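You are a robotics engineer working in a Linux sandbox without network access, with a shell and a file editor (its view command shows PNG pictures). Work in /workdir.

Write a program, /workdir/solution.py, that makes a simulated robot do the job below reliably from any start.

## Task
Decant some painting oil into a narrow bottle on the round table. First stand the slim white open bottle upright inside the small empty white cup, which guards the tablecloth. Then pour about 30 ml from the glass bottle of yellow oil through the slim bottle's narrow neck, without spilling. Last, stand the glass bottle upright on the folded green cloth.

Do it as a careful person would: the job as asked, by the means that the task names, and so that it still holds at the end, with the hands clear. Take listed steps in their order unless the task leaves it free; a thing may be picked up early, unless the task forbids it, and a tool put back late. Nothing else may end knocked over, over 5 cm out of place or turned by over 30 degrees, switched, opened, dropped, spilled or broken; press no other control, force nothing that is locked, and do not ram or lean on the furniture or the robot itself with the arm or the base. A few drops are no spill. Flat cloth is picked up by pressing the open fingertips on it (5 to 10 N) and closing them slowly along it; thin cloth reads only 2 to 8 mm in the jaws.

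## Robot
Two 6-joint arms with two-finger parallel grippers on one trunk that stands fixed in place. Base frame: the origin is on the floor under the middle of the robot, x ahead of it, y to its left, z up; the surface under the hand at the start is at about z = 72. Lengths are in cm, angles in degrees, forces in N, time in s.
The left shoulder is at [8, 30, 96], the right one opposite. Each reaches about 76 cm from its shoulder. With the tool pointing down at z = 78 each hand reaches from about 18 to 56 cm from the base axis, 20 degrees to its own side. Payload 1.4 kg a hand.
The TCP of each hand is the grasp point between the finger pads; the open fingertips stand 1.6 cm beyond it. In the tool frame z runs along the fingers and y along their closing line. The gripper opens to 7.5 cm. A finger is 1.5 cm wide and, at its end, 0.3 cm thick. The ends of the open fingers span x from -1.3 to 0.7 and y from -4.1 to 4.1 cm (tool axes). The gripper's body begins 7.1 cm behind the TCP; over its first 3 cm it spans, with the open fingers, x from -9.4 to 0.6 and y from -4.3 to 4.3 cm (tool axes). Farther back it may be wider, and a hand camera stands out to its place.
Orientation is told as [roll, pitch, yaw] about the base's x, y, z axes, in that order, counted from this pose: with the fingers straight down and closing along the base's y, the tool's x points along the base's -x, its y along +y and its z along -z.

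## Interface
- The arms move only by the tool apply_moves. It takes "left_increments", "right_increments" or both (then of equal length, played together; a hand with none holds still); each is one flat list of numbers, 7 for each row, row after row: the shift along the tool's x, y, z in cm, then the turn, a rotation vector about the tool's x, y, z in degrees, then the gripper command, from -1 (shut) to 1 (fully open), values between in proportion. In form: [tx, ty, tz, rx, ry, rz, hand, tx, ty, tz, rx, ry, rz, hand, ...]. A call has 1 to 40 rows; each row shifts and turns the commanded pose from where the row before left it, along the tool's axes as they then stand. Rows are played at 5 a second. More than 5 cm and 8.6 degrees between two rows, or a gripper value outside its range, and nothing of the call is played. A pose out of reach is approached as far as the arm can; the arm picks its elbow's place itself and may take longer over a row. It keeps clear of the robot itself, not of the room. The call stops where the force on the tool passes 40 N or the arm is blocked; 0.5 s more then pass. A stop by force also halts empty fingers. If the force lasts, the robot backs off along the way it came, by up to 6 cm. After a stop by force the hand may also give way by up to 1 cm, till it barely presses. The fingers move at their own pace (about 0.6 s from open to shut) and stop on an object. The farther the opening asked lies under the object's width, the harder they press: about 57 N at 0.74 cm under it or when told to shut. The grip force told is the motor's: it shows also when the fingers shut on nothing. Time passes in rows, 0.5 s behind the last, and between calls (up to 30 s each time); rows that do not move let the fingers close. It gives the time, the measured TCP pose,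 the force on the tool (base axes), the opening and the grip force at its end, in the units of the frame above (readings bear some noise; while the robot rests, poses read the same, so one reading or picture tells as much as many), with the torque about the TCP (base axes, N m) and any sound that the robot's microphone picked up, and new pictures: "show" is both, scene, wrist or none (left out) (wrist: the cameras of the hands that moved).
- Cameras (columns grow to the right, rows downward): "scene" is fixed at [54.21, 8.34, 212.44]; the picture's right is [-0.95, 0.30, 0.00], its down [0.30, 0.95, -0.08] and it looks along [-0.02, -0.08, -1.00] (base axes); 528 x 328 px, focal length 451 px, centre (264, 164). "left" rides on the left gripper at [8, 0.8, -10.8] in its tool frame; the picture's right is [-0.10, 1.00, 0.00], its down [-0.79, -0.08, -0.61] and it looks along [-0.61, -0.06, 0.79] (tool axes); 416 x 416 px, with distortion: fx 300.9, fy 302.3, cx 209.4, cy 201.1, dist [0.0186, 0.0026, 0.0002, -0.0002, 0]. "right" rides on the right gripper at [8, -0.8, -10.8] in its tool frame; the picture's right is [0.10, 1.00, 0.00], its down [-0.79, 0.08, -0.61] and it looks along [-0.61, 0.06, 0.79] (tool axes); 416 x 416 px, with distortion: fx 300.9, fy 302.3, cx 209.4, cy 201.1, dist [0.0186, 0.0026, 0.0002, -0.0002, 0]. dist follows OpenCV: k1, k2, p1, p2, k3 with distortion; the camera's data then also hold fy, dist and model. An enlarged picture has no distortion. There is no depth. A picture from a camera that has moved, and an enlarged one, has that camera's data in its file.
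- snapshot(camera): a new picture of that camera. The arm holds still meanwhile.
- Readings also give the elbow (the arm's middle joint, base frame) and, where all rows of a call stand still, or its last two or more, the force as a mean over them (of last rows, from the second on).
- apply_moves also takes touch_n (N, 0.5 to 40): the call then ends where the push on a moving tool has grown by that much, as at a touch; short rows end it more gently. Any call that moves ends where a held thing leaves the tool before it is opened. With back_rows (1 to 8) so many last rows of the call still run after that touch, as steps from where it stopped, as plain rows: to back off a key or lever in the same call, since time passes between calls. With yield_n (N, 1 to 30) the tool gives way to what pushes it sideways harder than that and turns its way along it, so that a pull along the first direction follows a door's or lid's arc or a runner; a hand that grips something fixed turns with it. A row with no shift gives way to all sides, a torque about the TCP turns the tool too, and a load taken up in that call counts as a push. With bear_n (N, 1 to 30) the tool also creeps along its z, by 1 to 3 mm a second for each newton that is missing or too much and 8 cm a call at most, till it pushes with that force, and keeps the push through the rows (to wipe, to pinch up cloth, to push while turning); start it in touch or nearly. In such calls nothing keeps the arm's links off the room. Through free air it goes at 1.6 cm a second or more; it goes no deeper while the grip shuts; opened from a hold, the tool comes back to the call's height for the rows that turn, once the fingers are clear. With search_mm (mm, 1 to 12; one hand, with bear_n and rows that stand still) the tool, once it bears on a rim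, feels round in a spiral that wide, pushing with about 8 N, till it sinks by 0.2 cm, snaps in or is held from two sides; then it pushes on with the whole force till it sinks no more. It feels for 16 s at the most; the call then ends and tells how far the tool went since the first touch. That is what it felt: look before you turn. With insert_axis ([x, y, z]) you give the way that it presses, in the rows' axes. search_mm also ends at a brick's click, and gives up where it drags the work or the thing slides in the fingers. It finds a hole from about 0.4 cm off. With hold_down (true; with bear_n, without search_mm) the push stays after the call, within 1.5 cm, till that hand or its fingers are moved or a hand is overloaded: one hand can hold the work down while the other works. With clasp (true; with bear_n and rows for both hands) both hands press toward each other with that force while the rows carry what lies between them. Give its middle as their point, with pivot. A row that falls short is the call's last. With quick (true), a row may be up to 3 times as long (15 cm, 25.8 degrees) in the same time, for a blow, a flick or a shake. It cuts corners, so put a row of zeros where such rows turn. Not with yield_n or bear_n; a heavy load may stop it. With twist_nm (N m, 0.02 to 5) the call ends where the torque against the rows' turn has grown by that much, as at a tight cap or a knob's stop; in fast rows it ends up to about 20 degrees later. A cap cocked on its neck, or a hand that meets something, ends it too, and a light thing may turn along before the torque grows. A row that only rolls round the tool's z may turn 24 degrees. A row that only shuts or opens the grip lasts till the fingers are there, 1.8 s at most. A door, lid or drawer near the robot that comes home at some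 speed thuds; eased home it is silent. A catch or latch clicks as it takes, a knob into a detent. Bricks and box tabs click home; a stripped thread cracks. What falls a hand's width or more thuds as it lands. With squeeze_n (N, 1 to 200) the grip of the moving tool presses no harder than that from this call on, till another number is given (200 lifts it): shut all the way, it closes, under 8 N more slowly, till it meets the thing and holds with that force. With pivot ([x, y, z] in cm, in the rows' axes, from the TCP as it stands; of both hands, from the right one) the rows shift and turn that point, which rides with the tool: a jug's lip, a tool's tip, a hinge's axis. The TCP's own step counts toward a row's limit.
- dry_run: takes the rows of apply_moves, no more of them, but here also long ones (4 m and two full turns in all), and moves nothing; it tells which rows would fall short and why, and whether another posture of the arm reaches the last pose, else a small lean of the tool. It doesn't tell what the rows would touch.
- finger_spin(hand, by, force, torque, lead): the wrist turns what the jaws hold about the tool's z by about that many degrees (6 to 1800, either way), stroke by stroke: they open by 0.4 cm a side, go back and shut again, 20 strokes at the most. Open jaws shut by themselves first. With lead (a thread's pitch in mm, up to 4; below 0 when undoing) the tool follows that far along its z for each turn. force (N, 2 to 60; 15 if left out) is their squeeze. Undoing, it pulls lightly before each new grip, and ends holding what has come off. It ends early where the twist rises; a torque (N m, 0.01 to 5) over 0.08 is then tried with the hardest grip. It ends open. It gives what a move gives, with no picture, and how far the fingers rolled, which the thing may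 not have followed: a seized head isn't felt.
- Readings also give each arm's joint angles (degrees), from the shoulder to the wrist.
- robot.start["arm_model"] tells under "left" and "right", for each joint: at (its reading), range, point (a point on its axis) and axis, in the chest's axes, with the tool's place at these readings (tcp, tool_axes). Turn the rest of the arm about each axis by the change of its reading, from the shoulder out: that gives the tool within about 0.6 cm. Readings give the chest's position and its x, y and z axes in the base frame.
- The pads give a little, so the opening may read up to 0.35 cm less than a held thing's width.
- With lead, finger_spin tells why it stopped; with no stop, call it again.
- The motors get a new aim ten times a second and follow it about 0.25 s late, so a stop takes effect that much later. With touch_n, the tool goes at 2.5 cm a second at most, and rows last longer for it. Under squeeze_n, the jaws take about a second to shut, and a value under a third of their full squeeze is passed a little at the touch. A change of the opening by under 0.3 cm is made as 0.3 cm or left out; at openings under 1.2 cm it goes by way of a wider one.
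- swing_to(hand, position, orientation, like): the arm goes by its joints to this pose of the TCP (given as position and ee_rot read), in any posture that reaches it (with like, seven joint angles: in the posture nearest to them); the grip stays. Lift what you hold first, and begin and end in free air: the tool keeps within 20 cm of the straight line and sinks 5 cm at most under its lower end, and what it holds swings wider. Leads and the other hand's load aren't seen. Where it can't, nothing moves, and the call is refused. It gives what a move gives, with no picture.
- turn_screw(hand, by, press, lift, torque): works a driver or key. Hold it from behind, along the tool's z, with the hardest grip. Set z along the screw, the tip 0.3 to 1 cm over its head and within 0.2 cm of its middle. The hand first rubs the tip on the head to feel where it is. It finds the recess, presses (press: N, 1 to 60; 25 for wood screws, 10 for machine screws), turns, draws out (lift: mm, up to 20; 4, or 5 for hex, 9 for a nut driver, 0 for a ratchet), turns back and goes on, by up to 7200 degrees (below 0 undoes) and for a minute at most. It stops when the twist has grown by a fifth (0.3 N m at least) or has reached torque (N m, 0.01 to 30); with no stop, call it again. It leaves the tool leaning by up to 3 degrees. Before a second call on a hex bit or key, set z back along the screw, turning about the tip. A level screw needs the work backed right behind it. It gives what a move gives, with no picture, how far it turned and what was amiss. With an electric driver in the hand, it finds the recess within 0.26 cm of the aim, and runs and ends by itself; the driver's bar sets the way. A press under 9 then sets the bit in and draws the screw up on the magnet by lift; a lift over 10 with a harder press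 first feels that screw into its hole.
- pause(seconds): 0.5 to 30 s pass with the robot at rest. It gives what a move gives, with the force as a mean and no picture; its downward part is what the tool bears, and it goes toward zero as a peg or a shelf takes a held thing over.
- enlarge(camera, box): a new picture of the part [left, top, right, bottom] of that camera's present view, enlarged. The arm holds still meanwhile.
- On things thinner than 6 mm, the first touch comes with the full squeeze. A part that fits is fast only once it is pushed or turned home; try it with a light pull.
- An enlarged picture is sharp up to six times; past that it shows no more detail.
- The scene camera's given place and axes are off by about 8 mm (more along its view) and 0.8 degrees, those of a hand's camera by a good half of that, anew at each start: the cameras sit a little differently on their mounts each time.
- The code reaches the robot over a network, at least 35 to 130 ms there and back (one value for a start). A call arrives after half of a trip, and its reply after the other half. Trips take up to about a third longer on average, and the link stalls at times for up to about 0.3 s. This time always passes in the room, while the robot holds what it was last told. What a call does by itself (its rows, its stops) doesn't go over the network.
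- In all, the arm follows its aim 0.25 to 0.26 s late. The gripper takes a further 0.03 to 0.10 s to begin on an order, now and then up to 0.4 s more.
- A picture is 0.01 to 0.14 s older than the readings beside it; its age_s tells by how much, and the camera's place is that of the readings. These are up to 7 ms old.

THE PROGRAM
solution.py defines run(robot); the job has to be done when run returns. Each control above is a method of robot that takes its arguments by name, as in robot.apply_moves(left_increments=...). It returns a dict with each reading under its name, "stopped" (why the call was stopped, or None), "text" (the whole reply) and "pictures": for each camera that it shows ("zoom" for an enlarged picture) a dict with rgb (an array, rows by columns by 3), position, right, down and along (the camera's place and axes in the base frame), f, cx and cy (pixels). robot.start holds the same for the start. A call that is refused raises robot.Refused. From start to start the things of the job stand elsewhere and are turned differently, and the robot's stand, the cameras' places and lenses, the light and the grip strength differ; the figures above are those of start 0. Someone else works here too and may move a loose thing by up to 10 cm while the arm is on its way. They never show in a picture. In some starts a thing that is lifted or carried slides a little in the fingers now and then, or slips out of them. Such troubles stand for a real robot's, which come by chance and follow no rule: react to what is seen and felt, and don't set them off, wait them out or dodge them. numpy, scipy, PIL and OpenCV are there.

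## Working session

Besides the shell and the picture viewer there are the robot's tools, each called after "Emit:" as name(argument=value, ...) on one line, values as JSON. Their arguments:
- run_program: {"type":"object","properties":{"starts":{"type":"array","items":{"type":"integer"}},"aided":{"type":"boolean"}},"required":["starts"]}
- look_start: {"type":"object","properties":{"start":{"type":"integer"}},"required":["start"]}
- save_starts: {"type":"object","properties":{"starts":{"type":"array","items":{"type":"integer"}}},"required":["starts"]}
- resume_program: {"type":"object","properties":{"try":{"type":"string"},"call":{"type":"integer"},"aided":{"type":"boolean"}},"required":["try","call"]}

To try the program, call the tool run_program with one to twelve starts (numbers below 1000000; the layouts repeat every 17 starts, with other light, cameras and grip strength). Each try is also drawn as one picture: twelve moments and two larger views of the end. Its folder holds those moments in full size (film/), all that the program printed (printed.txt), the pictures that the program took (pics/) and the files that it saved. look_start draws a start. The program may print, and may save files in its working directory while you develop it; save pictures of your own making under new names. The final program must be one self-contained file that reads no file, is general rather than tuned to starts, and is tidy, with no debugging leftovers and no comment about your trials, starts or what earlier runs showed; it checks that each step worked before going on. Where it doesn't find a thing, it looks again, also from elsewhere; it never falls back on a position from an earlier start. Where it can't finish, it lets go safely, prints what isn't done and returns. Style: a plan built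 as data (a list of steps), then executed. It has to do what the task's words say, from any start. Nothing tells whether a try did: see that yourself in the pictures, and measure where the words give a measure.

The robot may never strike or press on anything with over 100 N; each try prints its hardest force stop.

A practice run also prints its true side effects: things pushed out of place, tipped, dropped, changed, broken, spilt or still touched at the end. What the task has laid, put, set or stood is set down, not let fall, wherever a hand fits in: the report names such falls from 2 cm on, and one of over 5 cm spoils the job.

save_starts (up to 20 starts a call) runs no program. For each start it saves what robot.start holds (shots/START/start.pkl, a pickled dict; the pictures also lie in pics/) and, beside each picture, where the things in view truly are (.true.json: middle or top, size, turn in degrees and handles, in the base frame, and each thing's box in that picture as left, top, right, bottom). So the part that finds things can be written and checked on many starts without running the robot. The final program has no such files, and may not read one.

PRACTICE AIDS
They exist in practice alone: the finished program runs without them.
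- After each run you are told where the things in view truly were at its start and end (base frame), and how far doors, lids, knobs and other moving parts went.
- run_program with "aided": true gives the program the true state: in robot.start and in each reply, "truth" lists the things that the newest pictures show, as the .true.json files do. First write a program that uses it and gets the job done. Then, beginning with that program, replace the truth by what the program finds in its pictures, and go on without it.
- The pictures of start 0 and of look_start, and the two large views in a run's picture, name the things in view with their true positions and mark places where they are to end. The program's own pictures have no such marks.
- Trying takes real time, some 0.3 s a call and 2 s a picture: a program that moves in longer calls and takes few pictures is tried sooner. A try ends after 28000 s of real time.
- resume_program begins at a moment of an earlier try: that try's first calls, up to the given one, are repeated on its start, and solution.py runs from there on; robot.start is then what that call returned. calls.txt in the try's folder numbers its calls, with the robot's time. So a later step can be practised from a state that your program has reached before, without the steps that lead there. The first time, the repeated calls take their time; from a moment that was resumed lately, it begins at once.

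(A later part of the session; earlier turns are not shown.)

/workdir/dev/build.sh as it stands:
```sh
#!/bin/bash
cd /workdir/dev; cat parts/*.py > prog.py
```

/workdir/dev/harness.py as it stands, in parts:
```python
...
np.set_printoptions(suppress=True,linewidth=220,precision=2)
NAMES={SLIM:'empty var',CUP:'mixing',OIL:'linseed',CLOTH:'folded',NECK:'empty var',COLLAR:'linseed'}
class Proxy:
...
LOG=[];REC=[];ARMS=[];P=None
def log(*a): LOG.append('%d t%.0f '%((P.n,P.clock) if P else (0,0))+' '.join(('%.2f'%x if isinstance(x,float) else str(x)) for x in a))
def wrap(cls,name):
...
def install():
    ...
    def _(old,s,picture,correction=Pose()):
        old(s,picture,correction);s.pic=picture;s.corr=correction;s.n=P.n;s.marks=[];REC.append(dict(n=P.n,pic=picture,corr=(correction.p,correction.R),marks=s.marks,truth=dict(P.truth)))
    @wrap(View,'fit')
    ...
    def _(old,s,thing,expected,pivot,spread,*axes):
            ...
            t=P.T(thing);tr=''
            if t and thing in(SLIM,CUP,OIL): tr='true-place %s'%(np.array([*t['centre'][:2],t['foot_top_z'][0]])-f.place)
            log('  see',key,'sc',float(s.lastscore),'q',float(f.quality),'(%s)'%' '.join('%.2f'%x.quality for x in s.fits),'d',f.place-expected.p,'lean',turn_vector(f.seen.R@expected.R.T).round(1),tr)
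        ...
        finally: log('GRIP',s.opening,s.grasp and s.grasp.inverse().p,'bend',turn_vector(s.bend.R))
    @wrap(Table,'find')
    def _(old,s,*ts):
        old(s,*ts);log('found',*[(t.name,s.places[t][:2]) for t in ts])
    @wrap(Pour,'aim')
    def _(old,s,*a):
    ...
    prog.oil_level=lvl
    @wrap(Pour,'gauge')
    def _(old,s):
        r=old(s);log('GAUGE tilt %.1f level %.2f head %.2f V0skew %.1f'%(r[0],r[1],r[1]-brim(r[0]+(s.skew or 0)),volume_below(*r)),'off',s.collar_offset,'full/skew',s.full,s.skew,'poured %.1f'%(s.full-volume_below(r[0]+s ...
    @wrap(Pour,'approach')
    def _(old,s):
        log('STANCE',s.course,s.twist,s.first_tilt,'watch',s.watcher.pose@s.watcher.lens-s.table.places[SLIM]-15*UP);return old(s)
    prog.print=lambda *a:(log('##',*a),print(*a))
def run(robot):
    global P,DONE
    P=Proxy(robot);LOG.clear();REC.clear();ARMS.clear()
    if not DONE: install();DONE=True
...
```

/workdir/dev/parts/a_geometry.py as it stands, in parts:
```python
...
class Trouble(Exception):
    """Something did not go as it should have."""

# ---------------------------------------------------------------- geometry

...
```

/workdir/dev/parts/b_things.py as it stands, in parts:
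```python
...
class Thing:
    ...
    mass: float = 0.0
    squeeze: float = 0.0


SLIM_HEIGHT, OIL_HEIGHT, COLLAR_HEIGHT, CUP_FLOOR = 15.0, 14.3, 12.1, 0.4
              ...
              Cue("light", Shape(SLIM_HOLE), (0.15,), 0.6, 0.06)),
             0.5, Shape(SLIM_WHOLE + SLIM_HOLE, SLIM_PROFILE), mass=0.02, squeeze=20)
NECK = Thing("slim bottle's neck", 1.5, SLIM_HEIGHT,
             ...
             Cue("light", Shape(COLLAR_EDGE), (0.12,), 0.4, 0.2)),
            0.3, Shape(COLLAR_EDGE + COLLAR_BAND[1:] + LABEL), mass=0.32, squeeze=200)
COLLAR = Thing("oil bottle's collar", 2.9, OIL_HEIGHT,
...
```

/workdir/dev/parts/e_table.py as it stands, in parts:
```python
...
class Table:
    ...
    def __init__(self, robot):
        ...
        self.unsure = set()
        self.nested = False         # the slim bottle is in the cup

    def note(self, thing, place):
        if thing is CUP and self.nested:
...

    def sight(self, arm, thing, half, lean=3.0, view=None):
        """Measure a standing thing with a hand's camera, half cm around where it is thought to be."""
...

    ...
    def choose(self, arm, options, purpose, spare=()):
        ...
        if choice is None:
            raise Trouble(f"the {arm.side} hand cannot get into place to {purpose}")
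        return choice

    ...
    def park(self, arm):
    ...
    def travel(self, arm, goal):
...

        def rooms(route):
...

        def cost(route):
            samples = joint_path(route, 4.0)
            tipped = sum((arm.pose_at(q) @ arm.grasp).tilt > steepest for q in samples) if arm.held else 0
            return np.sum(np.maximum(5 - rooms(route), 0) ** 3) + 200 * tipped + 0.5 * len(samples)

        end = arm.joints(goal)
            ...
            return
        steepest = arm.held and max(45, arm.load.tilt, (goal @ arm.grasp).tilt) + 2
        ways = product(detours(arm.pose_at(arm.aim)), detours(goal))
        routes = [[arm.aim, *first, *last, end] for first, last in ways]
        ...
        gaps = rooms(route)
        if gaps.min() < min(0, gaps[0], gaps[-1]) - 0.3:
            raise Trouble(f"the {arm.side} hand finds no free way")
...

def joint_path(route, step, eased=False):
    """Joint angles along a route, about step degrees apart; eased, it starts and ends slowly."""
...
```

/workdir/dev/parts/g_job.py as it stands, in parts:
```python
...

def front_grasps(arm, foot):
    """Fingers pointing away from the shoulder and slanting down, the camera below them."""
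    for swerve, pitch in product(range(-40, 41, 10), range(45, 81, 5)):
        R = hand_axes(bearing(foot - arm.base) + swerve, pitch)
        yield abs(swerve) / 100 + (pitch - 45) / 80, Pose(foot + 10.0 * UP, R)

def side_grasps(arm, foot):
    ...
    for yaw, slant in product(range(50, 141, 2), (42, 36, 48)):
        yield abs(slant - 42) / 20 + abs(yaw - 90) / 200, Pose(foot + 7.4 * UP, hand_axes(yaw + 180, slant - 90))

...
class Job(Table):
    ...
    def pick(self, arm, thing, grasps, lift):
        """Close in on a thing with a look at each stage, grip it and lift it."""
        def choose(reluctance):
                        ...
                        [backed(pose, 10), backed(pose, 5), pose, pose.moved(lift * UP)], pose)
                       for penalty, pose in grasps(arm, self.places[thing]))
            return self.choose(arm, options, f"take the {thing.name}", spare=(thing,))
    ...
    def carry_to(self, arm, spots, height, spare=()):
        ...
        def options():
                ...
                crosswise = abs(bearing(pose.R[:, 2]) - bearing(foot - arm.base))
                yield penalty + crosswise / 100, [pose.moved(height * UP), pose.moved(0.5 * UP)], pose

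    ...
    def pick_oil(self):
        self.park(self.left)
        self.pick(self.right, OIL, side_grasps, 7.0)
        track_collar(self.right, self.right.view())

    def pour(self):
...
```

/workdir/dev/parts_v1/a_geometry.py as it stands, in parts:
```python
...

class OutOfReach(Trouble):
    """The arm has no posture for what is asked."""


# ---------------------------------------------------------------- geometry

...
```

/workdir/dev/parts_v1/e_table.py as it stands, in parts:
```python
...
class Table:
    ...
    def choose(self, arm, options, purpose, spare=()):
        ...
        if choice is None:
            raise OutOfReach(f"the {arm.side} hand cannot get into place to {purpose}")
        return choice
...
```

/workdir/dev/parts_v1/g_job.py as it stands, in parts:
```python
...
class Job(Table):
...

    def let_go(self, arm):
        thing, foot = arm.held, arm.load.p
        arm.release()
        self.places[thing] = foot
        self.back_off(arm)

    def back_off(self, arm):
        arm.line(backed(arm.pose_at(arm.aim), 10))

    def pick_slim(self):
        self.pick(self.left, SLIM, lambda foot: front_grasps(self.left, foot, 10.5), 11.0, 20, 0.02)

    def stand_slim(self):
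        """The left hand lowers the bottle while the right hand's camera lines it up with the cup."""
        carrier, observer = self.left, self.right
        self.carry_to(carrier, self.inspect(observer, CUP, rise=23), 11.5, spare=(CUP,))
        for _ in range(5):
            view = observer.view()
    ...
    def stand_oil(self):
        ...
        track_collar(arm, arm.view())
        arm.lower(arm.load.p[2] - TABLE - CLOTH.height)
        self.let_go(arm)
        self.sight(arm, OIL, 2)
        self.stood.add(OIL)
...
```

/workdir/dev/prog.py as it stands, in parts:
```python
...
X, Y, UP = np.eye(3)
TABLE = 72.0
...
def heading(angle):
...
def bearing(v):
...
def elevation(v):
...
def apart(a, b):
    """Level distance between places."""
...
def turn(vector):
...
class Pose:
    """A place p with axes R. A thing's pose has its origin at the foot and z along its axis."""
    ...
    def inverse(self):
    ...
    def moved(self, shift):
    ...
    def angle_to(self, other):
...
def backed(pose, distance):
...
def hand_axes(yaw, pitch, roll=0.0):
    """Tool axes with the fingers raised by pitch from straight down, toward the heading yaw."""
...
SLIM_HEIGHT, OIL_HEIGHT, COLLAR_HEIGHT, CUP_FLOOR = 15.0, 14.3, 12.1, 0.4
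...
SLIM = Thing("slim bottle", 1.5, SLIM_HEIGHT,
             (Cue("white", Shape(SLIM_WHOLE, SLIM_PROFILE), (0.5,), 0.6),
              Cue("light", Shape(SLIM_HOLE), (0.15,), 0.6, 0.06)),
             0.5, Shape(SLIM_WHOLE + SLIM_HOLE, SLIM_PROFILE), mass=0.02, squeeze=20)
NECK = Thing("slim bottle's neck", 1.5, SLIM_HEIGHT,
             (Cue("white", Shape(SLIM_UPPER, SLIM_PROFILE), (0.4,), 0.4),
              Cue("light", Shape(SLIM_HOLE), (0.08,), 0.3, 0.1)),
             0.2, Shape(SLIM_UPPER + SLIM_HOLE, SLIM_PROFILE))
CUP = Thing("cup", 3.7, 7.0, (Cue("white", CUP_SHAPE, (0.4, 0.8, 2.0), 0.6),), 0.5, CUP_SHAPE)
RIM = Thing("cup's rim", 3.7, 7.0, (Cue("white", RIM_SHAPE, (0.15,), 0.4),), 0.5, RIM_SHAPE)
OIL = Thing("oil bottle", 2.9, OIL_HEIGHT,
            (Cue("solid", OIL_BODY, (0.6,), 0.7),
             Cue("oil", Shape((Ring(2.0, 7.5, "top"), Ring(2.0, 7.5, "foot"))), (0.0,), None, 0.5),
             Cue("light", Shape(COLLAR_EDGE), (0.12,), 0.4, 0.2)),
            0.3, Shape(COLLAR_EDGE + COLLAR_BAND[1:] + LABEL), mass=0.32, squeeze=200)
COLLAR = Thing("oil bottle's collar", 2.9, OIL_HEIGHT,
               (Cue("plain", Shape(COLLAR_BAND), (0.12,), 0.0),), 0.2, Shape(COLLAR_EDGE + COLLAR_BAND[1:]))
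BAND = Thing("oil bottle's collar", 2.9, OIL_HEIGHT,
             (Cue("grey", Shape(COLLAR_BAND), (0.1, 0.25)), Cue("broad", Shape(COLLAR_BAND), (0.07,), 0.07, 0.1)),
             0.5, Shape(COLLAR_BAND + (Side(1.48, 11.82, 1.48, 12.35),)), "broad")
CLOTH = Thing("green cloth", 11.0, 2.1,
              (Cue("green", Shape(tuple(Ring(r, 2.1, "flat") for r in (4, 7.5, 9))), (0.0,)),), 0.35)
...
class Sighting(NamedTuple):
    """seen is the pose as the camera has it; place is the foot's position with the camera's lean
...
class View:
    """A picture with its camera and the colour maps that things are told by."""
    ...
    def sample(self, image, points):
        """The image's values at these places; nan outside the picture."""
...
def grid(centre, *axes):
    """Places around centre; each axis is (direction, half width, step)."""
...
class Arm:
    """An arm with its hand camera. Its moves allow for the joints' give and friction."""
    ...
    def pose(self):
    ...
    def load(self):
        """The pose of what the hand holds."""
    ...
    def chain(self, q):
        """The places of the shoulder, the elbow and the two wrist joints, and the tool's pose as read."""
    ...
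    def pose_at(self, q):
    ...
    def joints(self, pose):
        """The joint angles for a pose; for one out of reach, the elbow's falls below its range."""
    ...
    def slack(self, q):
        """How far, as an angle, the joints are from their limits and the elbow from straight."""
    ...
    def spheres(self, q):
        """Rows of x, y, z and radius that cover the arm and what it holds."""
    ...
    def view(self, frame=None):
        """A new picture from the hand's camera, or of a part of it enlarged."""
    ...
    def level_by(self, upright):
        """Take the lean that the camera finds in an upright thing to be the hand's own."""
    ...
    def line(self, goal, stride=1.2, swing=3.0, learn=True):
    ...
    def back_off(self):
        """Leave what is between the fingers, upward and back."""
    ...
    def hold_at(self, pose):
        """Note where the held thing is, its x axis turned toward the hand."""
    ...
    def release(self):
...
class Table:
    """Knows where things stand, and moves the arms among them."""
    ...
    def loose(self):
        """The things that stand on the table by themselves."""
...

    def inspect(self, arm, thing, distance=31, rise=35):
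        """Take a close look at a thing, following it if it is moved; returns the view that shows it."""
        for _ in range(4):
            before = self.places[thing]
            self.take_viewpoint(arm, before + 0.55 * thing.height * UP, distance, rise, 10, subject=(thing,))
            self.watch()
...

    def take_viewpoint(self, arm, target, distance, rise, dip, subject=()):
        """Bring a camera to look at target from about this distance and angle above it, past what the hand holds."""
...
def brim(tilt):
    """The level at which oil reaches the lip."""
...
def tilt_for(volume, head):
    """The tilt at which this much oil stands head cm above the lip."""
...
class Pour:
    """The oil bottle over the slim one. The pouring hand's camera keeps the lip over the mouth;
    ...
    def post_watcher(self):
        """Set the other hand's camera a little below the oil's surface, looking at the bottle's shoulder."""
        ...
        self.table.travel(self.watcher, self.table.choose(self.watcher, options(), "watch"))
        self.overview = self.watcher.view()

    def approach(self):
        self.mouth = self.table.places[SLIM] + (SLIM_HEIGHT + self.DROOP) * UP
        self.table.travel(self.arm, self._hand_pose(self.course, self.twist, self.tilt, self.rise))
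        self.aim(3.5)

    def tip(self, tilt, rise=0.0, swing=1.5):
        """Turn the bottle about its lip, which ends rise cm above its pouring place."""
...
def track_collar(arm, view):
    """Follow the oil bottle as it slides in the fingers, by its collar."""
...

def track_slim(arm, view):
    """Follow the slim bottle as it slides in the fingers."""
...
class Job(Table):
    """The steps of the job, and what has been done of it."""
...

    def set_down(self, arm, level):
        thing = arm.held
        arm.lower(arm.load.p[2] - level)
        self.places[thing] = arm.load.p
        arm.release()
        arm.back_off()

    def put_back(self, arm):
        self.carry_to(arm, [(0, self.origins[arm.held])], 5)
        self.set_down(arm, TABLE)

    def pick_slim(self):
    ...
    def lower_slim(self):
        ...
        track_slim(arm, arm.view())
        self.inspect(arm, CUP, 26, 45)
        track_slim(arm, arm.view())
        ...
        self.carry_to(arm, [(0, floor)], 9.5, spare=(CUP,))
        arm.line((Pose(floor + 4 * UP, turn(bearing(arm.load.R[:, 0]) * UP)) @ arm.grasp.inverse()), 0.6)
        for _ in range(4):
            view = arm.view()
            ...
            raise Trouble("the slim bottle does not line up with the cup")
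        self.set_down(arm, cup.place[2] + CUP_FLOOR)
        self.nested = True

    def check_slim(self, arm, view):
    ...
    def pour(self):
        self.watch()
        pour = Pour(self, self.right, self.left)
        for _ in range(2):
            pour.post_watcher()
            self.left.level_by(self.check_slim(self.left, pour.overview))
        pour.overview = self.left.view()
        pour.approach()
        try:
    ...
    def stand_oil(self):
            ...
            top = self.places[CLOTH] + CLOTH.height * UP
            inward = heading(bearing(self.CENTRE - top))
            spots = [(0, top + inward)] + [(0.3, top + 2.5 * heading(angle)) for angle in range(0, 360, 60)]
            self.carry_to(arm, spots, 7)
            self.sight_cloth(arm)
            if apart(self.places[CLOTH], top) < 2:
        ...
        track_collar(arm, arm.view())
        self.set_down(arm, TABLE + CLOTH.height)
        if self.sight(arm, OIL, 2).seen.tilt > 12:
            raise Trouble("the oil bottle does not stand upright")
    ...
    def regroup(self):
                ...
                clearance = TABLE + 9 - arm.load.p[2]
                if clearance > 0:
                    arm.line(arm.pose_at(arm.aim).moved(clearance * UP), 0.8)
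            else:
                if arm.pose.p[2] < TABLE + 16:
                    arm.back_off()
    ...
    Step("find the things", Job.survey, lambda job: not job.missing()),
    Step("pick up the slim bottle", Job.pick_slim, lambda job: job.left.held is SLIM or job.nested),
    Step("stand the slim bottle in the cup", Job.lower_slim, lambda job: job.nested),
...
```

```bash
cd /workdir/dev; python - <<'E'
def sub(f,a,b):
    s=open(f).read();assert s.count(a)==1,(f,a,s.count(a));open(f,'w').write(s.replace(a,b))
f='parts/e_table.py'
sub(f,'''    def inspect(self, arm, thing, distance=31, rise=35):
        """Take a close look at a thing, following it if it is moved; returns the view that shows it."""''','''    def inspect(self, arm, thing, distance=31, rise=35, dip=10):
        """Take a close look at a thing, following it if it is moved."""''')
sub(f,'distance, rise, 10, subject','distance, rise, dip, subject')
f='parts/f_pour.py'
sub(f,'''        self.overview = self.watcher.view()

    def approach(self):
        self.mouth = self.table.places[SLIM] + (SLIM_HEIGHT + self.DROOP) * UP
''','''
    def approach(self):
        self.overview = self.watcher.view()
''')
f='parts/g_job.py'
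sub(f,'''    def set_down(self, arm, level):
        thing = arm.held
        arm.lower(arm.load.p[2] - level)
        self.places[thing] = arm.load.p
        arm.release()
        arm.back_off()

    def put_back(self, arm):
        self.carry_to(arm, [(0, self.origins[arm.held])], 5)
        self.set_down(arm, TABLE)
''','''    def let_go(self, arm):
        self.places[arm.held] = arm.load.p
        arm.release()
        arm.back_off()

    def put_back(self, arm):
        self.carry_to(arm, spots_around(self.origins[arm.held], 3.0), 6)
        arm.lower(arm.load.p[2] - TABLE)
        self.let_go(arm)

    def slipping(self):
        """The arms whose fingers have slid onto a bottle's shoulder."""
        return [arm for arm in self.arms if arm.held and arm.opening < 2 * arm.held.radius - 0.55]

    def grip_anew(self):
        self.put_back(self.slipping()[0])
''')
sub(f,'self.inspect(arm, CUP, 26, 45)','self.inspect(arm, CUP, 26, 45, 20)')
sub(f,'''        arm.line((Pose(floor + 4 * UP, turn(bearing(arm.load.R[:, 0]) * UP)) @ arm.grasp.inverse()), 0.6)
''','''        arm.line(arm.pose_at(arm.aim).moved(-5.5 * UP), 0.6)
''')
sub(f,'''        self.set_down(arm, cup.place[2] + CUP_FLOOR)
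        self.nested = True
''','''        arm.lower(arm.load.p[2] - cup.place[2] - CUP_FLOOR)
        self.nested = True
        self.let_go(arm)
''')
sub(f,'''        pour = Pour(self, self.right, self.left)
        for _ in range(2):
            pour.post_watcher()
            self.left.level_by(self.check_slim(self.left, pour.overview))
        pour.overview = self.left.view()
''','''        for _ in range(2):
            pour = Pour(self, self.right, self.left)
            pour.post_watcher()
            self.left.level_by(self.check_slim(self.left, self.left.view()))
''')
sub(f,'''            inward = heading(bearing(self.CENTRE - top))
            spots = [(0, top + inward)] + [(0.3, top + 2.5 * heading(angle)) for angle in range(0, 360, 60)]
            self.carry_to(arm, spots, 7)
''','''            self.carry_to(arm, spots_around(top + heading(bearing(self.CENTRE - top)), 2.0), 7)
''')
sub(f,'''        self.set_down(arm, TABLE + CLOTH.height)
''','''        arm.lower(arm.load.p[2] - TABLE - CLOTH.height)
        self.let_go(arm)
''')
sub(f,'''                if clearance > 0:
                    arm.line(arm.pose_at(arm.aim).moved(clearance * UP), 0.8)
''','''                if clearance > 0:
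                    arm.line(arm.pose_at(arm.aim).moved(clearance * UP), 0.8)
                self.carry_to(arm, spots_around(arm.base * [0, 0.7, 0] + [37, 0, TABLE], 4.0), 12)
''')
sub(f,'''def track_slim(''','''def spots_around(place, radius):
    """Pairs of a penalty and a place to set something down."""
    return [(0.0, place)] + [(0.3, place + radius * heading(angle)) for angle in range(0, 360, 60)]


def track_slim(''')
sub(f,'''    Step("pick up the slim''','''    Step("set down a bottle that is slipping", Job.grip_anew, lambda job: not job.slipping()),
    Step("pick up the slim''')
f='harness.py'
sub(f,"COLLAR:'linseed'}","COLLAR:'linseed',BAND:'linseed',RIM:'mixing'}")
sub(f,"if t and thing in(SLIM,CUP,OIL):","if t and thing in(SLIM,CUP,OIL,RIM):")
s=open(f).read()
a=s.index("    @wrap(Table,'find')");b=s.index("    @wrap(Pour,'aim')")
s=s[:a]+'''    def where(s):
        return ['%s %s%s'%(t.name[:4],s.places[t][:2].round(1),'e%s'%(np.array(P.T(t)['centre'][:2])-s.places[t][:2]).round(1) if P.T(t) else '') for t in s.loose() if t in s.places]
    @wrap(Table,'_search')
    def _(old,s,view,thing,*a):
        r=old(s,view,thing,*a);SC.append('%.2f'%r[0]);view.marks.append(dict(spot=r[1]-a[1],name=[k for k,v in vars(prog).items() if v is thing][0]));return r
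    for nm in('survey','watch'):
        @wrap(Table,nm)
        def _(old,s,nm=nm):
            SC.clear()
            try: old(s)
            finally: log(nm,*SC,*where(s))
    prog.PLAN[1]=prog.PLAN[1]._replace(act=Table.survey)
    @wrap(Job,'sight_cloth')
    def _(old,s,arm):
        try: old(s,arm)
        finally: log('CLOTH',float(LAST[0].lastscore),s.places[CLOTH]-arm.load.p,'true',P.T(CLOTH) and np.subtract(P.T(CLOTH)['centre'],P.T(OIL)['centre']));LAST[0].marks.append(dict(spot=s.places[CLOTH],name='CLOTH'))
    @wrap(Arm,'view')
    def _(old,s,frame=None):
        v=old(s,frame);t=s.held and P.T(s.held)
        if t and frame is None:
            h=(s.load.inverse()@np.array(t['centre']))-s.held.height/2*UP;log('  inhand true-own',h,'tilt',t['tilt'],'own %.0f'%s.load.tilt)
        return v
    @wrap(Arm,'hold_at')
    def _(old,s,pose):
        g=s.grasp;old(s,pose)
        if g is not None and s.held in HELD:
            d=s.grasp.inverse().p-g.inverse().p
            if np.linalg.norm(d)>0.3 or g.angle_to(s.grasp)>2: log('SLID',s.held.name,d,float(g.angle_to(s.grasp)))
        HELD.add(s.held)
'''+s[b:]
a=s.index("    @wrap(Pour,'gauge')");b=s.index("    @wrap(Pour,'approach')")
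s=s[:a]+'''    @wrap(Pour,'gauge')
    def _(old,s):
        r=old(s);t=s.arm.load.tilt;L=LAST[0].marks[-1]['level'];log('GAUGE tilt %.1f level %.2f head %.2f V %.1f'%(t,L,L-brim(t),r),'off',s.collar_offset,'poured %.1f'%(s.full-r) if s.full else '');return r
'''+s[b:]
s=s.replace("LOG=[];","SC=[];LAST=[None];HELD=set();LOG=[];").replace("s.pic=picture;","LAST[0]=s;s.pic=picture;").replace("ARMS.clear()","ARMS.clear();HELD.clear()")
s=s.replace("prog.print=lambda *a:(log('##',*a),print(*a))","prog.print=lambda *a:(log('##',*a),print(*a) if ':' in a[0] or a[0].startswith('done') else 0)")
open(f,'w').write(s)
f='show.py'
sub(f,"        else:\n            c=Pose","        elif 'spot' in m:\n            th=getattr(prog,m['name']);it.append((th.shape or th.cues[0].shape,Pose(m['spot']),col))\n        else:\n            c=Pose")
E
cat > sim.py <<'E'
"""Kinematic stand-in for the robot, with vision replaced by the truth: checks planning and clutter clearance."""
import pickle,json,sys,time
import prog
from prog import *
from t_scene import truth
np.set_printoptions(suppress=True,linewidth=200,precision=1)
def things(s):
    d={}
    for c in('scene','left','right'):
        j=json.load(open(f'../shots/{s}/pics/000_{c}.true.json'));j=j if isinstance(j,list) else j['things']
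        d.update({t['name']:t for t in j if 'centre' in t})
    return d
def sim(s,moves={},extra=False,bend=(0,0,0)):
    class Robot:
        start=pickle.load(open(f'../shots/{s}/start.pkl','rb'));Refused=KeyError
        def pause(self,seconds): pass
    T={k:np.array([*v[:2],72.])+moves.get(k,0) for k,v in truth(s).items()};robot=Robot();log=[];worst={}
    clutter={n:t for n,t in things(s).items() if not n.startswith(('empty var','mixing','linseed','folded','round','tablecloth')) and t['foot_top_z'][0]>60 and max(t['size'][:2])<60}
    J=Job(robot);state={'step':'','V':0,'rows':0}
    for a in J.arms: a.bend=Pose(R=turn(bend))
    def follow(self,path,learn=True):
        for q in path:
            S=self.spheres(q);state['rows']+=1
            for n,t in clutter.items():
                c=np.array(t['centre']);l=(S[:,:3]-c)@turn(t['yaw']*UP);hs=np.array(t['size'])/2
                o=np.maximum(abs(l)-hs,0)
                if abs(hs[0]-hs[1])<0.3: o[:,0]=np.maximum(np.hypot(l[:,0],l[:,1])-hs[0],0);o[:,1]=0
                g=(np.linalg.norm(o,axis=1)-S[:,3]).min()
                if g<worst.get(n,(3,))[0]: worst[n]=(round(g,1),state['step'],self.side[0])
            sl=self.slack(q)
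            if sl<worst.get('slack',(3,))[0]: worst['slack']=(round(sl,1),state['step'],self.side[0])
        self.aim=path[-1];self.reading=self.chain(self.aim)[1]
    Arm.follow=follow;Arm._play=lambda self,*a,**k:setattr(self,'opening',7.5)
    def close_on(self,thing,pose):
        self.held=thing;self.opening=2*thing.radius;self.hold_at(pose);z=self.pose.R[:,2];log.append('%s y%.0f e%.0f s%.0f'%(thing.name[:4],bearing(z),elevation(z),self.slack(self.aim)))
    Arm.close_on=close_on
    def lower(self,drop):
        self.line(self.pose.moved(-drop*UP));T[self.held]=self.load.p;z=self.pose.R[:,2];log.append('put y%.0f s%.0f'%(bearing(z),self.slack(self.aim)))
    Arm.lower=lower
    class V:
        def __init__(s,arm): s.arm=arm
        def locate(s,thing,expected,*a):
            p=expected if thing in(COLLAR,NECK,RIM) or thing not in J.places else Pose(T[thing]);return Sighting(p,p.p,1)
    Arm.view=lambda self,frame=None:V(self)
    def survey(self):
        for t in self.loose(): self.places[t]=T[t]
    Table.survey=Table.watch=survey;Job.sight_cloth=lambda *a:0
    def settle(self):
        for t in(60,70,80,88): self.tip(t,max(0,(75-t)*.15))
        log.append('pour c%d tw%d f%d s%.0f watch %.0f d%.0f s%.0f'%(self.course,self.twist,self.first_tilt,self.arm.slack(self.arm.aim),self.course-bearing(self.watcher.pose@self.watcher.lens-self.mouth),apart(self.watcher.pose@self.watcher.lens,self.mouth),self.watcher.slack(self.watcher.aim)))
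    Pour.settle=settle;Pour.run=lambda self,dose:setattr(self,'poured',30)
    t0=time.time();ok=True
    try:
        J.survey()
        for st in PLAN:
            if not st.done(J):
                state['step']=st.act.__name__;st.act(J)
                if extra and st.act in(Job.pick_slim,Job.pick_oil): state['step']='regroup';J.regroup()
    except Trouble as e: log.append('!!!! '+state['step']+' '+str(e));ok=False
    print(s,'%.0fs %dr'%(time.time()-t0,state['rows']),' | '.join(log),{k[:12]:(float(v[0]),*v[1:]) for k,v in worst.items()} or '',flush=True);return ok
if __name__=='__main__':
    for s in map(int,sys.argv[2:]): sim(s,extra=sys.argv[1]=='x')
E
./build.sh; python - <<'E'
from prog import *
print([(v,round(tilt_for(v,-.25),1),round(tilt_for(v,.27),1),round(tilt_for(v-30,.7),1)) for v in range(120,250,15)])
E
(python sim.py n 0 1 2 3 4 5 6 7 8 > /tmp/a.txt 2>&1 &  python sim.py n 9 10 11 12 13 14 15 16 > /tmp/b.txt 2>&1; wait); cat /tmp/a.txt /tmp/b.txt
```

```text
[(120, 81.0, 84.6, 91.0), (135, 79.3, 82.9, 89.3), (150, 77.5, 81.2, 87.6), (165, 75.8, 79.4, 86.0), (180, 73.8, 77.6, 84.3), (195, 71.5, 75.6, 82.6), (210, 68.4, 73.0, 80.8), (225, 63.8, 69.3, 78.9), (240, 56.0, 63.0, 76.7)]
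0 1s 67r slim y-11 e-40 s20 | !!!! lower_slim the left hand cannot get into place to set the slim bottle down {'red brush po': (2.6, 'pick_slim', 'l')}
1 1s 54r slim y-6 e-45 s32 | !!!! lower_slim the left hand cannot get into place to set the slim bottle down 
2 0s 61r slim y-17 e-40 s23 | !!!! lower_slim the left hand cannot get into place to set the slim bottle down 
3 1s 81r slim y-16 e-30 s18 | !!!! lower_slim the left hand cannot get into place to set the slim bottle down 
4 1s 88r slim y-15 e-25 s18 | !!!! lower_slim the left hand cannot get into place to set the slim bottle down 
5 1s 66r slim y-12 e-40 s19 | !!!! lower_slim the left hand cannot get into place to set the slim bottle down 
6 1s 78r slim y-16 e-40 s20 | !!!! lower_slim the left hand cannot get into place to set the slim bottle down 
7 1s 102r slim y-14 e-30 s20 | !!!! lower_slim the left hand cannot get into place to set the slim bottle down 
8 2s 96r slim y-49 e-25 s17 | !!!! lower_slim the left hand cannot get into place to set the slim bottle down 
9 1s 75r slim y-27 e-40 s34 | !!!! lower_slim the left hand cannot get into place to set the slim bottle down 
10 1s 78r slim y-22 e-40 s22 | !!!! lower_slim the left hand cannot get into place to set the slim bottle down 
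11 1s 107r slim y-28 e-25 s20 | !!!! lower_slim the left hand cannot get into place to set the slim bottle down 
12 2s 105r slim y-68 e-15 s37 | !!!! lower_slim the left hand cannot get into place to set the slim bottle down 
13 2s 84r slim y-54 e-30 s19 | !!!! lower_slim the left hand cannot get into place to set the slim bottle down 
14 1s 90r slim y-29 e-35 s18 | !!!! lower_slim the left hand cannot get into place to set the slim bottle down 
15 0s 52r slim y-4 e-45 s21 | !!!! lower_slim the left hand cannot get into place to set the slim bottle down 
16 2s 76r slim y-14 e-45 s26 | !!!! lower_slim the left hand cannot get into place to set the slim bottle down 
```

```bash
cd /workdir/dev; sed -i 's/pose.moved(0.5 \* UP)\], pose/pose.moved(3 * UP)], pose/' parts/g_job.py; ./build.sh; (python sim.py x 0 1 2 3 4 5 6 7 8 > /tmp/a.txt 2>&1 &  python sim.py x 9 10 11 12 13 14 15 16 > /tmp/b.txt 2>&1; wait); cat /tmp/a.txt /tmp/b.txt
```

```text
0 6s 675r slim y-11 e-40 s20 | put y-24 s34 | oil  y108 e-42 s12 | pour c160 tw10 f58 s22 watch 50 d28 s28 | put y-40 s13 {'red brush po': (2.6, 'pick_slim', 'l')}
1 6s 587r slim y-6 e-45 s32 | put y-16 s39 | oil  y100 e-42 s12 | pour c165 tw10 f58 s20 watch 50 d28 s37 | put y-44 s14 {'white bottle': (2.5, 'pick_oil', 'r')}
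2 6s 554r slim y-17 e-40 s23 | put y-28 s34 | oil  y92 e-42 s15 | pour c170 tw5 f52 s31 watch 50 d28 s45 | put y80 s14 
3 9s 709r slim y-16 e-30 s18 | put y-24 s38 | oil  y80 e-42 s1 | pour c170 tw5 f52 s26 watch 50 d28 s40 | put y-52 s15 {'slack': (0.6, 'pick_oil', 'r')}
4 7s 602r slim y-15 e-25 s18 | put y-28 s27 | oil  y90 e-42 s25 | pour c150 tw15 f52 s23 watch 45 d30 s14 | put y76 s15 
5 4s 661r slim y-12 e-40 s19 | put y-20 s26 | oil  y84 e-42 s7 | pour c150 tw15 f58 s21 watch 50 d28 s10 | put y72 s13 
6 6s 594r slim y-16 e-40 s20 | put y-24 s34 | oil  y104 e-42 s14 | pour c170 tw5 f52 s25 watch 50 d28 s41 | put y80 s13 
7 7s 656r slim y-14 e-30 s20 | put y-20 s34 | oil  y104 e-42 s15 | pour c155 tw10 f58 s19 watch 50 d28 s17 | put y72 s15 
8 6s 693r slim y-49 e-25 s17 | put y-20 s43 | oil  y100 e-42 s15 | pour c165 tw10 f52 s24 watch 50 d28 s37 | put y-48 s12 
9 5s 686r slim y-27 e-40 s34 | put y-20 s16 | oil  y88 e-42 s11 | pour c150 tw5 f64 s14 watch 40 d30 s14 | put y-60 s14 
10 6s 681r slim y-22 e-40 s22 | put y-12 s34 | oil  y102 e-42 s12 | pour c150 tw5 f64 s12 watch 45 d30 s14 | put y-52 s11 
11 7s 668r slim y-28 e-25 s20 | put y-24 s40 | oil  y90 e-42 s13 | pour c170 tw5 f52 s25 watch 50 d28 s41 | put y-52 s10 
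12 8s 599r slim y-68 e-15 s37 | put y-20 s24 | oil  y102 e-42 s12 | pour c170 tw10 f52 s23 watch 50 d28 s44 | put y80 s13 
13 6s 599r slim y-54 e-30 s19 | put y-32 s44 | oil  y86 e-42 s5 | pour c170 tw5 f52 s31 watch 50 d28 s50 | put y72 s13 {'slack': (2.6, 'pick_oil', 'r')}
14 6s 603r slim y-29 e-35 s18 | put y-24 s37 | oil  y96 e-42 s13 | pour c165 tw10 f52 s25 watch 50 d28 s37 | put y80 s12 
15 7s 659r slim y-4 e-45 s21 | put y-24 s24 | oil  y98 e-42 s13 | pour c155 tw15 f52 s24 watch 50 d28 s22 | put y-48 s13 
16 7s 621r slim y-14 e-45 s26 | put y-16 s23 | oil  y102 e-42 s13 | pour c145 tw5 f64 s10 watch 35 d30 s17 | put y80 s15 {'slack': (2.3, 'pour', 'r')}
```

```bash
cd /workdir/dev; cat > t_reach.py <<'E'
import pickle
from prog import *
from t_scene import truth
np.set_printoptions(suppress=True,linewidth=200,precision=0)
class Robot: start=pickle.load(open(f'../shots/3/start.pkl','rb'))
a=Arm(Robot,'right');print(a.crook)
print([truth(s)[OIL][:2].round() for s in range(17)])
def best(f,slants,rolls=(0,),back=10,yaws=range(40,150,2)):
    b=(-99,)
    for yaw,sl,ro in product(yaws,slants,rolls):
        P=Pose(np.array([*f,79.4]),hand_axes(yaw+180,sl-90,ro));qs=[a.joints(p) for p in(P,backed(P,back),P.moved(7*UP))]
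        s=min(map(a.slack,qs))
        if s>b[0]: b=(s,yaw,sl,ro,qs)
    return b
f=truth(3)[OIL][:2]
for sl in(24,30,36,42,48,54,60):
    b=best(f,(sl,));print('%.1f'%b[0],b[1:4],*b[4])
for y in range(-20,21,5):
    print(y,' '.join('%d:%3.0f/%3.0f'%(x,best((x,y),(36,42,48))[0],best((x,y),(48,54,60))[0]) for x in range(35,73,5)))
E
python t_reach.py
```

```text
-13.775464981335617
[array([47.,  9.]), array([41., -1.]), array([45., -7.]), array([63., -6.]), array([ 44., -13.]), array([61., -7.]), array([47.,  4.]), array([48.,  4.]), array([51.,  2.]), array([58., -6.]), array([45.,  3.]), array([46., -8.]), array([42.,  1.]), array([60., -4.]), array([51., -1.]), array([50.,  0.]), array([49.,  4.])]
-1.8 (84, 24, 0) [  7.  89.  33.  31.  63. 120.] [-2. 87. 25. 60. 66. 99.] [  7.  78.  39.  36.  63. 120.]
-1.2 (84, 30, 0) [  7.  90.  26.  42.  57. 116.] [-1. 85. 23. 64. 60. 99.] [  7.  80.  30.  48.  57. 116.]
1.7 (82, 36, 0) [  8.  84.  33.  41.  51. 116.] [ -0.  75.  38.  56.  53. 103.] [  8.  77.  33.  49.  51. 116.]
0.6 (80, 42, 0) [  9.  81.  36.  43.  45. 117.] [  2.  69.  44.  54.  47. 107.] [  9.  74.  34.  52.  45. 117.]
-0.7 (78, 48, 0) [ 10.  79.  37.  45.  38. 119.] [  3.  66.  46.  55.  40. 110.] [ 10.  74.  31.  56.  38. 119.]
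-2.4 (76, 54, 0) [ 11.  78.  35.  50.  32. 120.] [  6.  64.  44.  58.  34. 114.] [ 11.  76.  24.  63.  32. 120.]
-6.7 (72, 60, 0) [ 13.  76.  36.  52.  25. 125.] [  8.  62.  44.  60.  27. 120.] [ 13.  76.  20.  67.  25. 125.]
-20 35: 36/ 36 40: 33/ 33 45: 31/ 31 50: 28/ 28 55: 22/ 21 60: 15/ 14 65:  6/  4 70: -9/-12
-15 35: 35/ 34 40: 32/ 32 45: 30/ 30 50: 26/ 26 55: 20/ 19 60: 13/ 13 65:  4/  3 70:-12/-15
-10 35: 34/ 33 40: 32/ 32 45: 29/ 28 50: 24/ 24 55: 17/ 17 60: 11/  9 65:  1/ -1 70:-18/-20
-5 35: 32/ 32 40: 30/ 30 45: 26/ 26 50: 21/ 21 55: 15/ 15 60:  7/  5 65: -6/-10 70:-23/-23
0 35: 30/ 30 40: 27/ 27 45: 23/ 22 50: 17/ 16 55: 10/ 10 60:  1/ -1 65:-15/-17 70:-23/-23
5 35: 27/ 27 40: 23/ 23 45: 18/ 17 50: 12/ 12 55:  6/  4 60: -6/-10 65:-23/-23 70:-23/-23
10 35: 22/ 22 40: 18/ 17 45: 13/ 13 50:  7/  6 55: -3/ -5 60:-17/-22 65:-23/-23 70:-23/-23
15 35: 16/ 16 40: 11/ 11 45:  7/  5 50: -2/ -5 55:-14/-19 60:-23/-23 65:-23/-23 70:-23/-23
20 35: 10/ 10 40:  5/  3 45: -4/ -6 50:-15/-19 55:-23/-23 60:-23/-23 65:-23/-23 70:-23/-23
```

```bash
cd /workdir/dev; python - <<'E'
def sub(f,a,b):
    s=open(f).read();assert s.count(a)==1,(f,a,s.count(a));open(f,'w').write(s.replace(a,b))
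sub('parts/a_geometry.py','''# ---------------------------------------------------------------- geometry''','''class OutOfReach(Trouble):
    """The arm has no posture for what is asked."""


# ---------------------------------------------------------------- geometry''')
f='parts/b_things.py'
sub(f,'''    squeeze: float = 0.0
''','''    squeeze: float = 0.0
    grip_height: float = 0.0
''')
sub(f,'squeeze=20)','squeeze=20, grip_height=10.0)')
sub(f,'squeeze=200)','squeeze=200, grip_height=7.4)')
f='parts/e_table.py'
sub(f,'raise Trouble(f"the {arm.side} hand cannot get','raise OutOfReach(f"the {arm.side} hand cannot get')
sub(f,'''        def cost(route):
            samples = joint_path(route, 4.0)
            tipped = sum((arm.pose_at(q) @ arm.grasp).tilt > steepest for q in samples) if arm.held else 0
            return np.sum(np.maximum(5 - rooms(route), 0) ** 3) + 200 * tipped + 0.5 * len(samples)
''','''        def spills(route):
            steepest = max(50, arm.load.tilt, (goal @ arm.grasp).tilt) + 3
            return any((arm.pose_at(q) @ arm.grasp).tilt > steepest for q in joint_path(route, 4.0))

        def cost(route):
            if arm.held is OIL and spills(route):
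                return math.inf
            return np.sum(np.maximum(5 - rooms(route), 0) ** 3 + 0.5)
''')
sub(f,'''        steepest = arm.held and max(45, arm.load.tilt, (goal @ arm.grasp).tilt) + 2
''','')
sub(f,'if gaps.min() < min(0, gaps[0], gaps[-1]) - 0.3:','if cost(route) == math.inf or gaps.min() < min(0, gaps[0], gaps[-1]) - 0.3:')
sub(f,'''        self.nested = False         # the slim bottle is in the cup
''','''        self.nested = False         # the slim bottle is in the cup
        self.overview = View(robot.start["pictures"]["scene"])
''')
sub(f,'''    def sight(self, arm''','''    def free_spots(self, place):
        """Pairs of a penalty and a spot of bare tablecloth near a place."""
        for spot in grid([*place[:2], TABLE], (X, 9, 3), (Y, 9, 3)):
            patch = grid(spot - self.offset, (X, 4, 0.5), (Y, 4, 0.5))
            covered = np.mean(self.overview.sample(self.overview.maps["solid"], patch))
            if covered < 0.05 and apart(spot, self.places[CLOTH]) > 15:
                yield 0.2 + apart(spot, place) / 15, spot

    def sight(self, arm''')
f='parts/g_job.py'
s=open(f).read()
s=s.replace('(arm, foot):','(arm, point):').replace('bearing(foot - arm.base) + swerve','bearing(point - arm.base) + swerve').replace('Pose(foot + 10.0 * UP, R)','Pose(point, R)').replace('Pose(foot + 7.4 * UP, hand','Pose(point, hand')
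s=s.replace('grasps(arm, self.places[thing]))','grasps(arm, self.places[thing] + thing.grip_height * UP))')
open(f,'w').write(s)
sub(f,'''                yield penalty + crosswise / 100, [''','''                swing = np.abs(arm.joints(pose) - arm.aim).max()
                yield penalty + crosswise / 100 + max(0, swing - 90) / 30, [''')
sub(f,'''        self.carry_to(arm, spots_around(self.origins[arm.held], 3.0), 6)
''','''        origin = self.origins[arm.held]
        if arm.held is OIL and not holds_to_pour(arm):
            spots = list(self.free_spots(origin + 13 * heading(bearing(arm.base - origin))))
        else:
            spots = [(0.0, origin), *self.free_spots(origin)]
        self.carry_to(arm, spots, 6)
''')
sub(f,'''    def slipping(self):
        """The arms whose fingers have slid onto a bottle's shoulder."""
        return [arm for arm in self.arms if arm.held and arm.opening < 2 * arm.held.radius - 0.55]

    def grip_anew(self):
        self.put_back(self.slipping()[0])
''','''    def poor_holds(self):
        """The arms whose fingers have slid onto a bottle's shoulder, or that cannot pour as they hold."""
        return [arm for arm in self.arms if arm.held
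                and (arm.opening < 2 * arm.held.radius - 0.55 or arm.held is OIL and not holds_to_pour(arm))]

    def change_hold(self):
        self.put_back(self.poor_holds()[0])
''')
sub(f,'''    Step("set down a bottle that is slipping", Job.grip_anew, lambda job: not job.slipping()),''','''    Step("set a bottle down to take it anew", Job.change_hold, lambda job: not job.poor_holds()),''')
sub(f,'''def spots_around(''','''def holds_to_pour(arm):
    """Whether the held bottle's mouth points to the camera's side of the hand."""
    return arm.grasp.R[0, 2] > 0


def spots_around(''')
sub(f,'''        self.park(self.left)
        self.pick(self.right, OIL, side_grasps, 7.0)
        track_collar(self.right, self.right.view())
''','''        """Take the oil bottle from the side; if it stands too far off for that, from the front, to bring it nearer."""
        self.park(self.left)
        try:
            self.pick(self.right, OIL, side_grasps, 7.0)
        except OutOfReach:
            self.pick(self.right, OIL, front_grasps, 7.0)
        else:
            track_collar(self.right, self.right.view())
''')
sub('sim.py',"""        for st in PLAN:
            if not st.done(J):
""","""        for st in PLAN[:7]+PLAN:
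            if not st.done(J):
""")
E
./build.sh; python - <<'E'
from sim import *
for s in (0,3,8,9,10,11,15): sim(s)
sim(3,bend=(0,0,4));sim(3,bend=(0,0,-4));sim(0,{OIL:np.array([2,7,0])});sim(5,{OIL:np.array([7,2,0])})
E
python t_harness.py | cut -c1-600; printf "import sys\nsys.path.insert(0,'/workdir/dev')\nfrom harness import run\n" > /workdir/solution.py
```

```text
0 5s 424r slim y-11 e-40 s20 | put y-24 s34 | oil  y108 e-42 s12 | pour c160 tw10 f58 s22 watch 50 d28 s28 | put y88 s15 {'red brush po': (2.6, 'pick_slim', 'l')}
3 5s 403r slim y-16 e-30 s18 | put y-24 s38 | oil  y80 e-42 s1 | pour c170 tw5 f52 s26 watch 50 d28 s40 | put y72 s15 {'slack': (0.6, 'pick_oil', 'r')}
8 6s 446r slim y-49 e-25 s17 | put y-20 s43 | oil  y100 e-42 s15 | pour c165 tw10 f52 s24 watch 50 d28 s37 | put y72 s15 
9 5s 410r slim y-27 e-40 s34 | put y-20 s16 | oil  y88 e-42 s11 | pour c150 tw5 f64 s14 watch 40 d30 s14 | put y68 s11 
10 6s 429r slim y-22 e-40 s22 | put y-12 s34 | oil  y102 e-42 s12 | pour c150 tw5 f64 s12 watch 45 d30 s14 | put y76 s13 {'slack': (1.2, 'pour', 'r')}
11 6s 449r slim y-28 e-25 s20 | put y-24 s40 | oil  y90 e-42 s13 | pour c170 tw5 f52 s25 watch 50 d28 s41 | put y72 s9 
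15 5s 385r slim y-4 e-45 s21 | put y-24 s24 | oil  y98 e-42 s13 | pour c155 tw15 f52 s24 watch 50 d28 s22 | put y80 s14 
3 4s 395r slim y-16 e-30 s18 | put y-24 s38 | oil  y78 e-42 s2 | pour c155 tw10 f52 s31 watch 50 d28 s27 | put y68 s13 {'slack': (1.9, 'pick_oil', 'r')}
3 7s 493r slim y-16 e-30 s18 | put y-24 s38 | oil  y23 e-45 s21 | put y24 s42 | oil  y92 e-42 s15 | pour c170 tw10 f52 s25 watch 50 d28 s40 | put y76 s18 
0 8s 515r slim y-21 e-40 s19 | put y4 s32 | oil  y47 e-45 s18 | put y44 s46 | oil  y106 e-42 s12 | pour c160 tw10 f58 s22 watch 50 d28 s28 | put y88 s15 {'red brush po': (2.5, 'pick_slim', 'l'), 'white bottle': (1.7, 'change_hold', 'r')}
5 7s 527r slim y-12 e-40 s19 | put y-20 s26 | oil  y22 e-35 s16 | put y24 s40 | oil  y90 e-42 s15 | pour c150 tw15 f58 s21 watch 50 d28 s10 | put y72 s13 
reached first move ['0 t0 mount left [ 0.39 -0.51 -0.3 ]', '0 t0 mount right [-0.33  0.52  0.61]', '0 t0 ## find the things', '1 t0 survey 0.63 0.81 0.92 0.55 oil  [45.5  9.5]e[ 1.1 -0.2] cup [58.5 11.5]e[ 0.9 -0.2] slim [68. 18.]e[0.7 0. ] gree [ 53.5 -10. ]e[ 0.7 -0.3]', '1 t0 ## pick up the slim bottle']
```

Emit:
run_program(starts=[0,4], aided=true)

```text
start 0: the program ran to its end; ended at 387 s after 131 calls; force stops 0; side effects: none; picture: runs/019_start0/film.png
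truly, at the start (base frame, cm): empty varnish bottle middle [68.7, 18.0, 79.5], turned -38.0 degrees; mixing cup top [59.4, 11.3, 72.4], turned -166.0 degrees; linseed oil bottle middle [46.6, 9.3, 79.1], turned 124.0 degrees; folded cleaning cloth middle [54.2, -10.3, 73.0], turned -43.0 degrees; water tub middle [50.3, -41.3, 78.2], turned -153.0 degrees; mixing cup middle [59.4, 11.3, 75.5], turned -166.0 degrees; paint tube middle [65.2, -30.9, 72.7], turned 130.0 degrees; paint tube middle [66.8, -32.6, 72.7], turned 130.0 degrees; white bottle cap middle [33.9, 1.4, 73.1], turned -135.0 degrees; tube cap middle [68.8, -27.8, 73.1], turned 130.0 degrees; paint tube middle [68.4, -34.3, 72.7], turned 130.0 degrees; narrow white paintbrush middle [72.8, 28.8, 79.2], turned -157.0 degrees; tube cap middle [70.4, -29.6, 73.1], turned 130.0 degrees; paint tube middle [69.7, -36.3, 72.7], turned 130.0 degrees; tube cap middle [72.0, -31.3, 73.1], turned 130.0 degrees; red brush pot middle [73.8, 30.3, 77.0], turned -135.0 degrees
truly, at the end (base frame, cm): empty varnish bottle middle [60.3, 11.2, 79.9], turned -46.0 degrees; mixing cup top [59.4, 11.3, 72.4], turned -166.0 degrees; linseed oil bottle middle [46.5, 9.8, 79.1], turned 134.0 degrees; folded cleaning cloth middle [54.2, -10.3, 73.0], turned -43.0 degrees; water tub middle [50.3, -41.3, 78.2], turned -153.0 degrees; white bottle cap middle [33.9, 1.4, 73.1], turned -135.0 degrees; mixing cup middle [59.4, 11.3, 75.5], turned -166.0 degrees; paint tube middle [65.2, -30.9, 72.7], turned 130.0 degrees
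setback: the slim bottle's neck is not where it was expected
setback: the slim bottle's neck is not where it was expected
setback: the slim bottle's neck is not where it was expected
setback: the slim bottle's neck is not where it was expected
setback: the slim bottle's neck is not where it was expected
not done: pour 30 ml into the slim bottle; stand the oil bottle on the cloth; take the hands clear

start 4: the program ran to its end; ended at 226 s after 77 calls; force stops 0; side effects: none; picture: runs/019_start4/film.png
truly, at the start (base frame, cm): empty varnish bottle middle [72.7, 11.5, 79.5], turned 6.0 degrees; mixing cup top [64.6, 1.1, 72.4], turned 15.0 degrees; linseed oil bottle middle [43.8, -13.4, 79.1], turned 117.0 degrees; folded cleaning cloth middle [60.4, -20.9, 73.0], turned -155.0 degrees; water tub middle [57.4, -48.4, 78.2], turned -153.0 degrees; white bottle cap middle [41.0, -5.7, 73.1], turned -135.0 degrees; paint tube middle [72.3, -37.9, 72.7], turned 130.0 degrees; paint tube middle [73.9, -39.7, 72.7], turned 130.0 degrees; tube cap middle [75.9, -34.9, 73.1], turned 130.0 degrees; mixing cup middle [64.6, 1.1, 75.5], turned 15.0 degrees; paint tube middle [75.4, -41.4, 72.7], turned 130.0 degrees; narrow white paintbrush middle [79.8, 21.7, 79.2], turned -157.0 degrees; paint tube middle [76.8, -43.4, 72.7], turned 130.0 degrees; red brush pot middle [80.9, 23.2, 77.0], turned -135.0 degrees; wide orange flat paintbrush middle [83.1, 28.8, 83.9], turned -107.0 degrees; paint tube middle [78.5, -45.0, 72.7], turned 130.0 degrees
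truly, at the end (base frame, cm): empty varnish bottle middle [72.7, 11.5, 79.5], turned 6.0 degrees; mixing cup top [64.6, 1.1, 72.4], turned 15.0 degrees; linseed oil bottle middle [43.8, -13.4, 79.1], turned 117.0 degrees; folded cleaning cloth middle [60.4, -20.9, 73.0], turned -155.0 degrees; water tub middle [57.4, -48.4, 78.2], turned -153.0 degrees; white bottle cap middle [41.0, -5.7, 73.1], turned -135.0 degrees
setback: the slim bottle is not where it was expected
setback: the slim bottle is not where it was expected
setback: the slim bottle is not where it was expected
setback: the slim bottle is not to be seen
setback: the slim bottle is not to be seen
setback: the slim bottle is not to be seen
setback: the slim bottle is not to be seen
setback: the slim bottle is not to be seen
not done: find the things; pick up the slim bottle; stand the slim bottle in the cup; see that it stands upright; pick up the oil bottle; pour 30 ml into the slim bottle; stand the oil bottle on the cloth; take the hands clear
```

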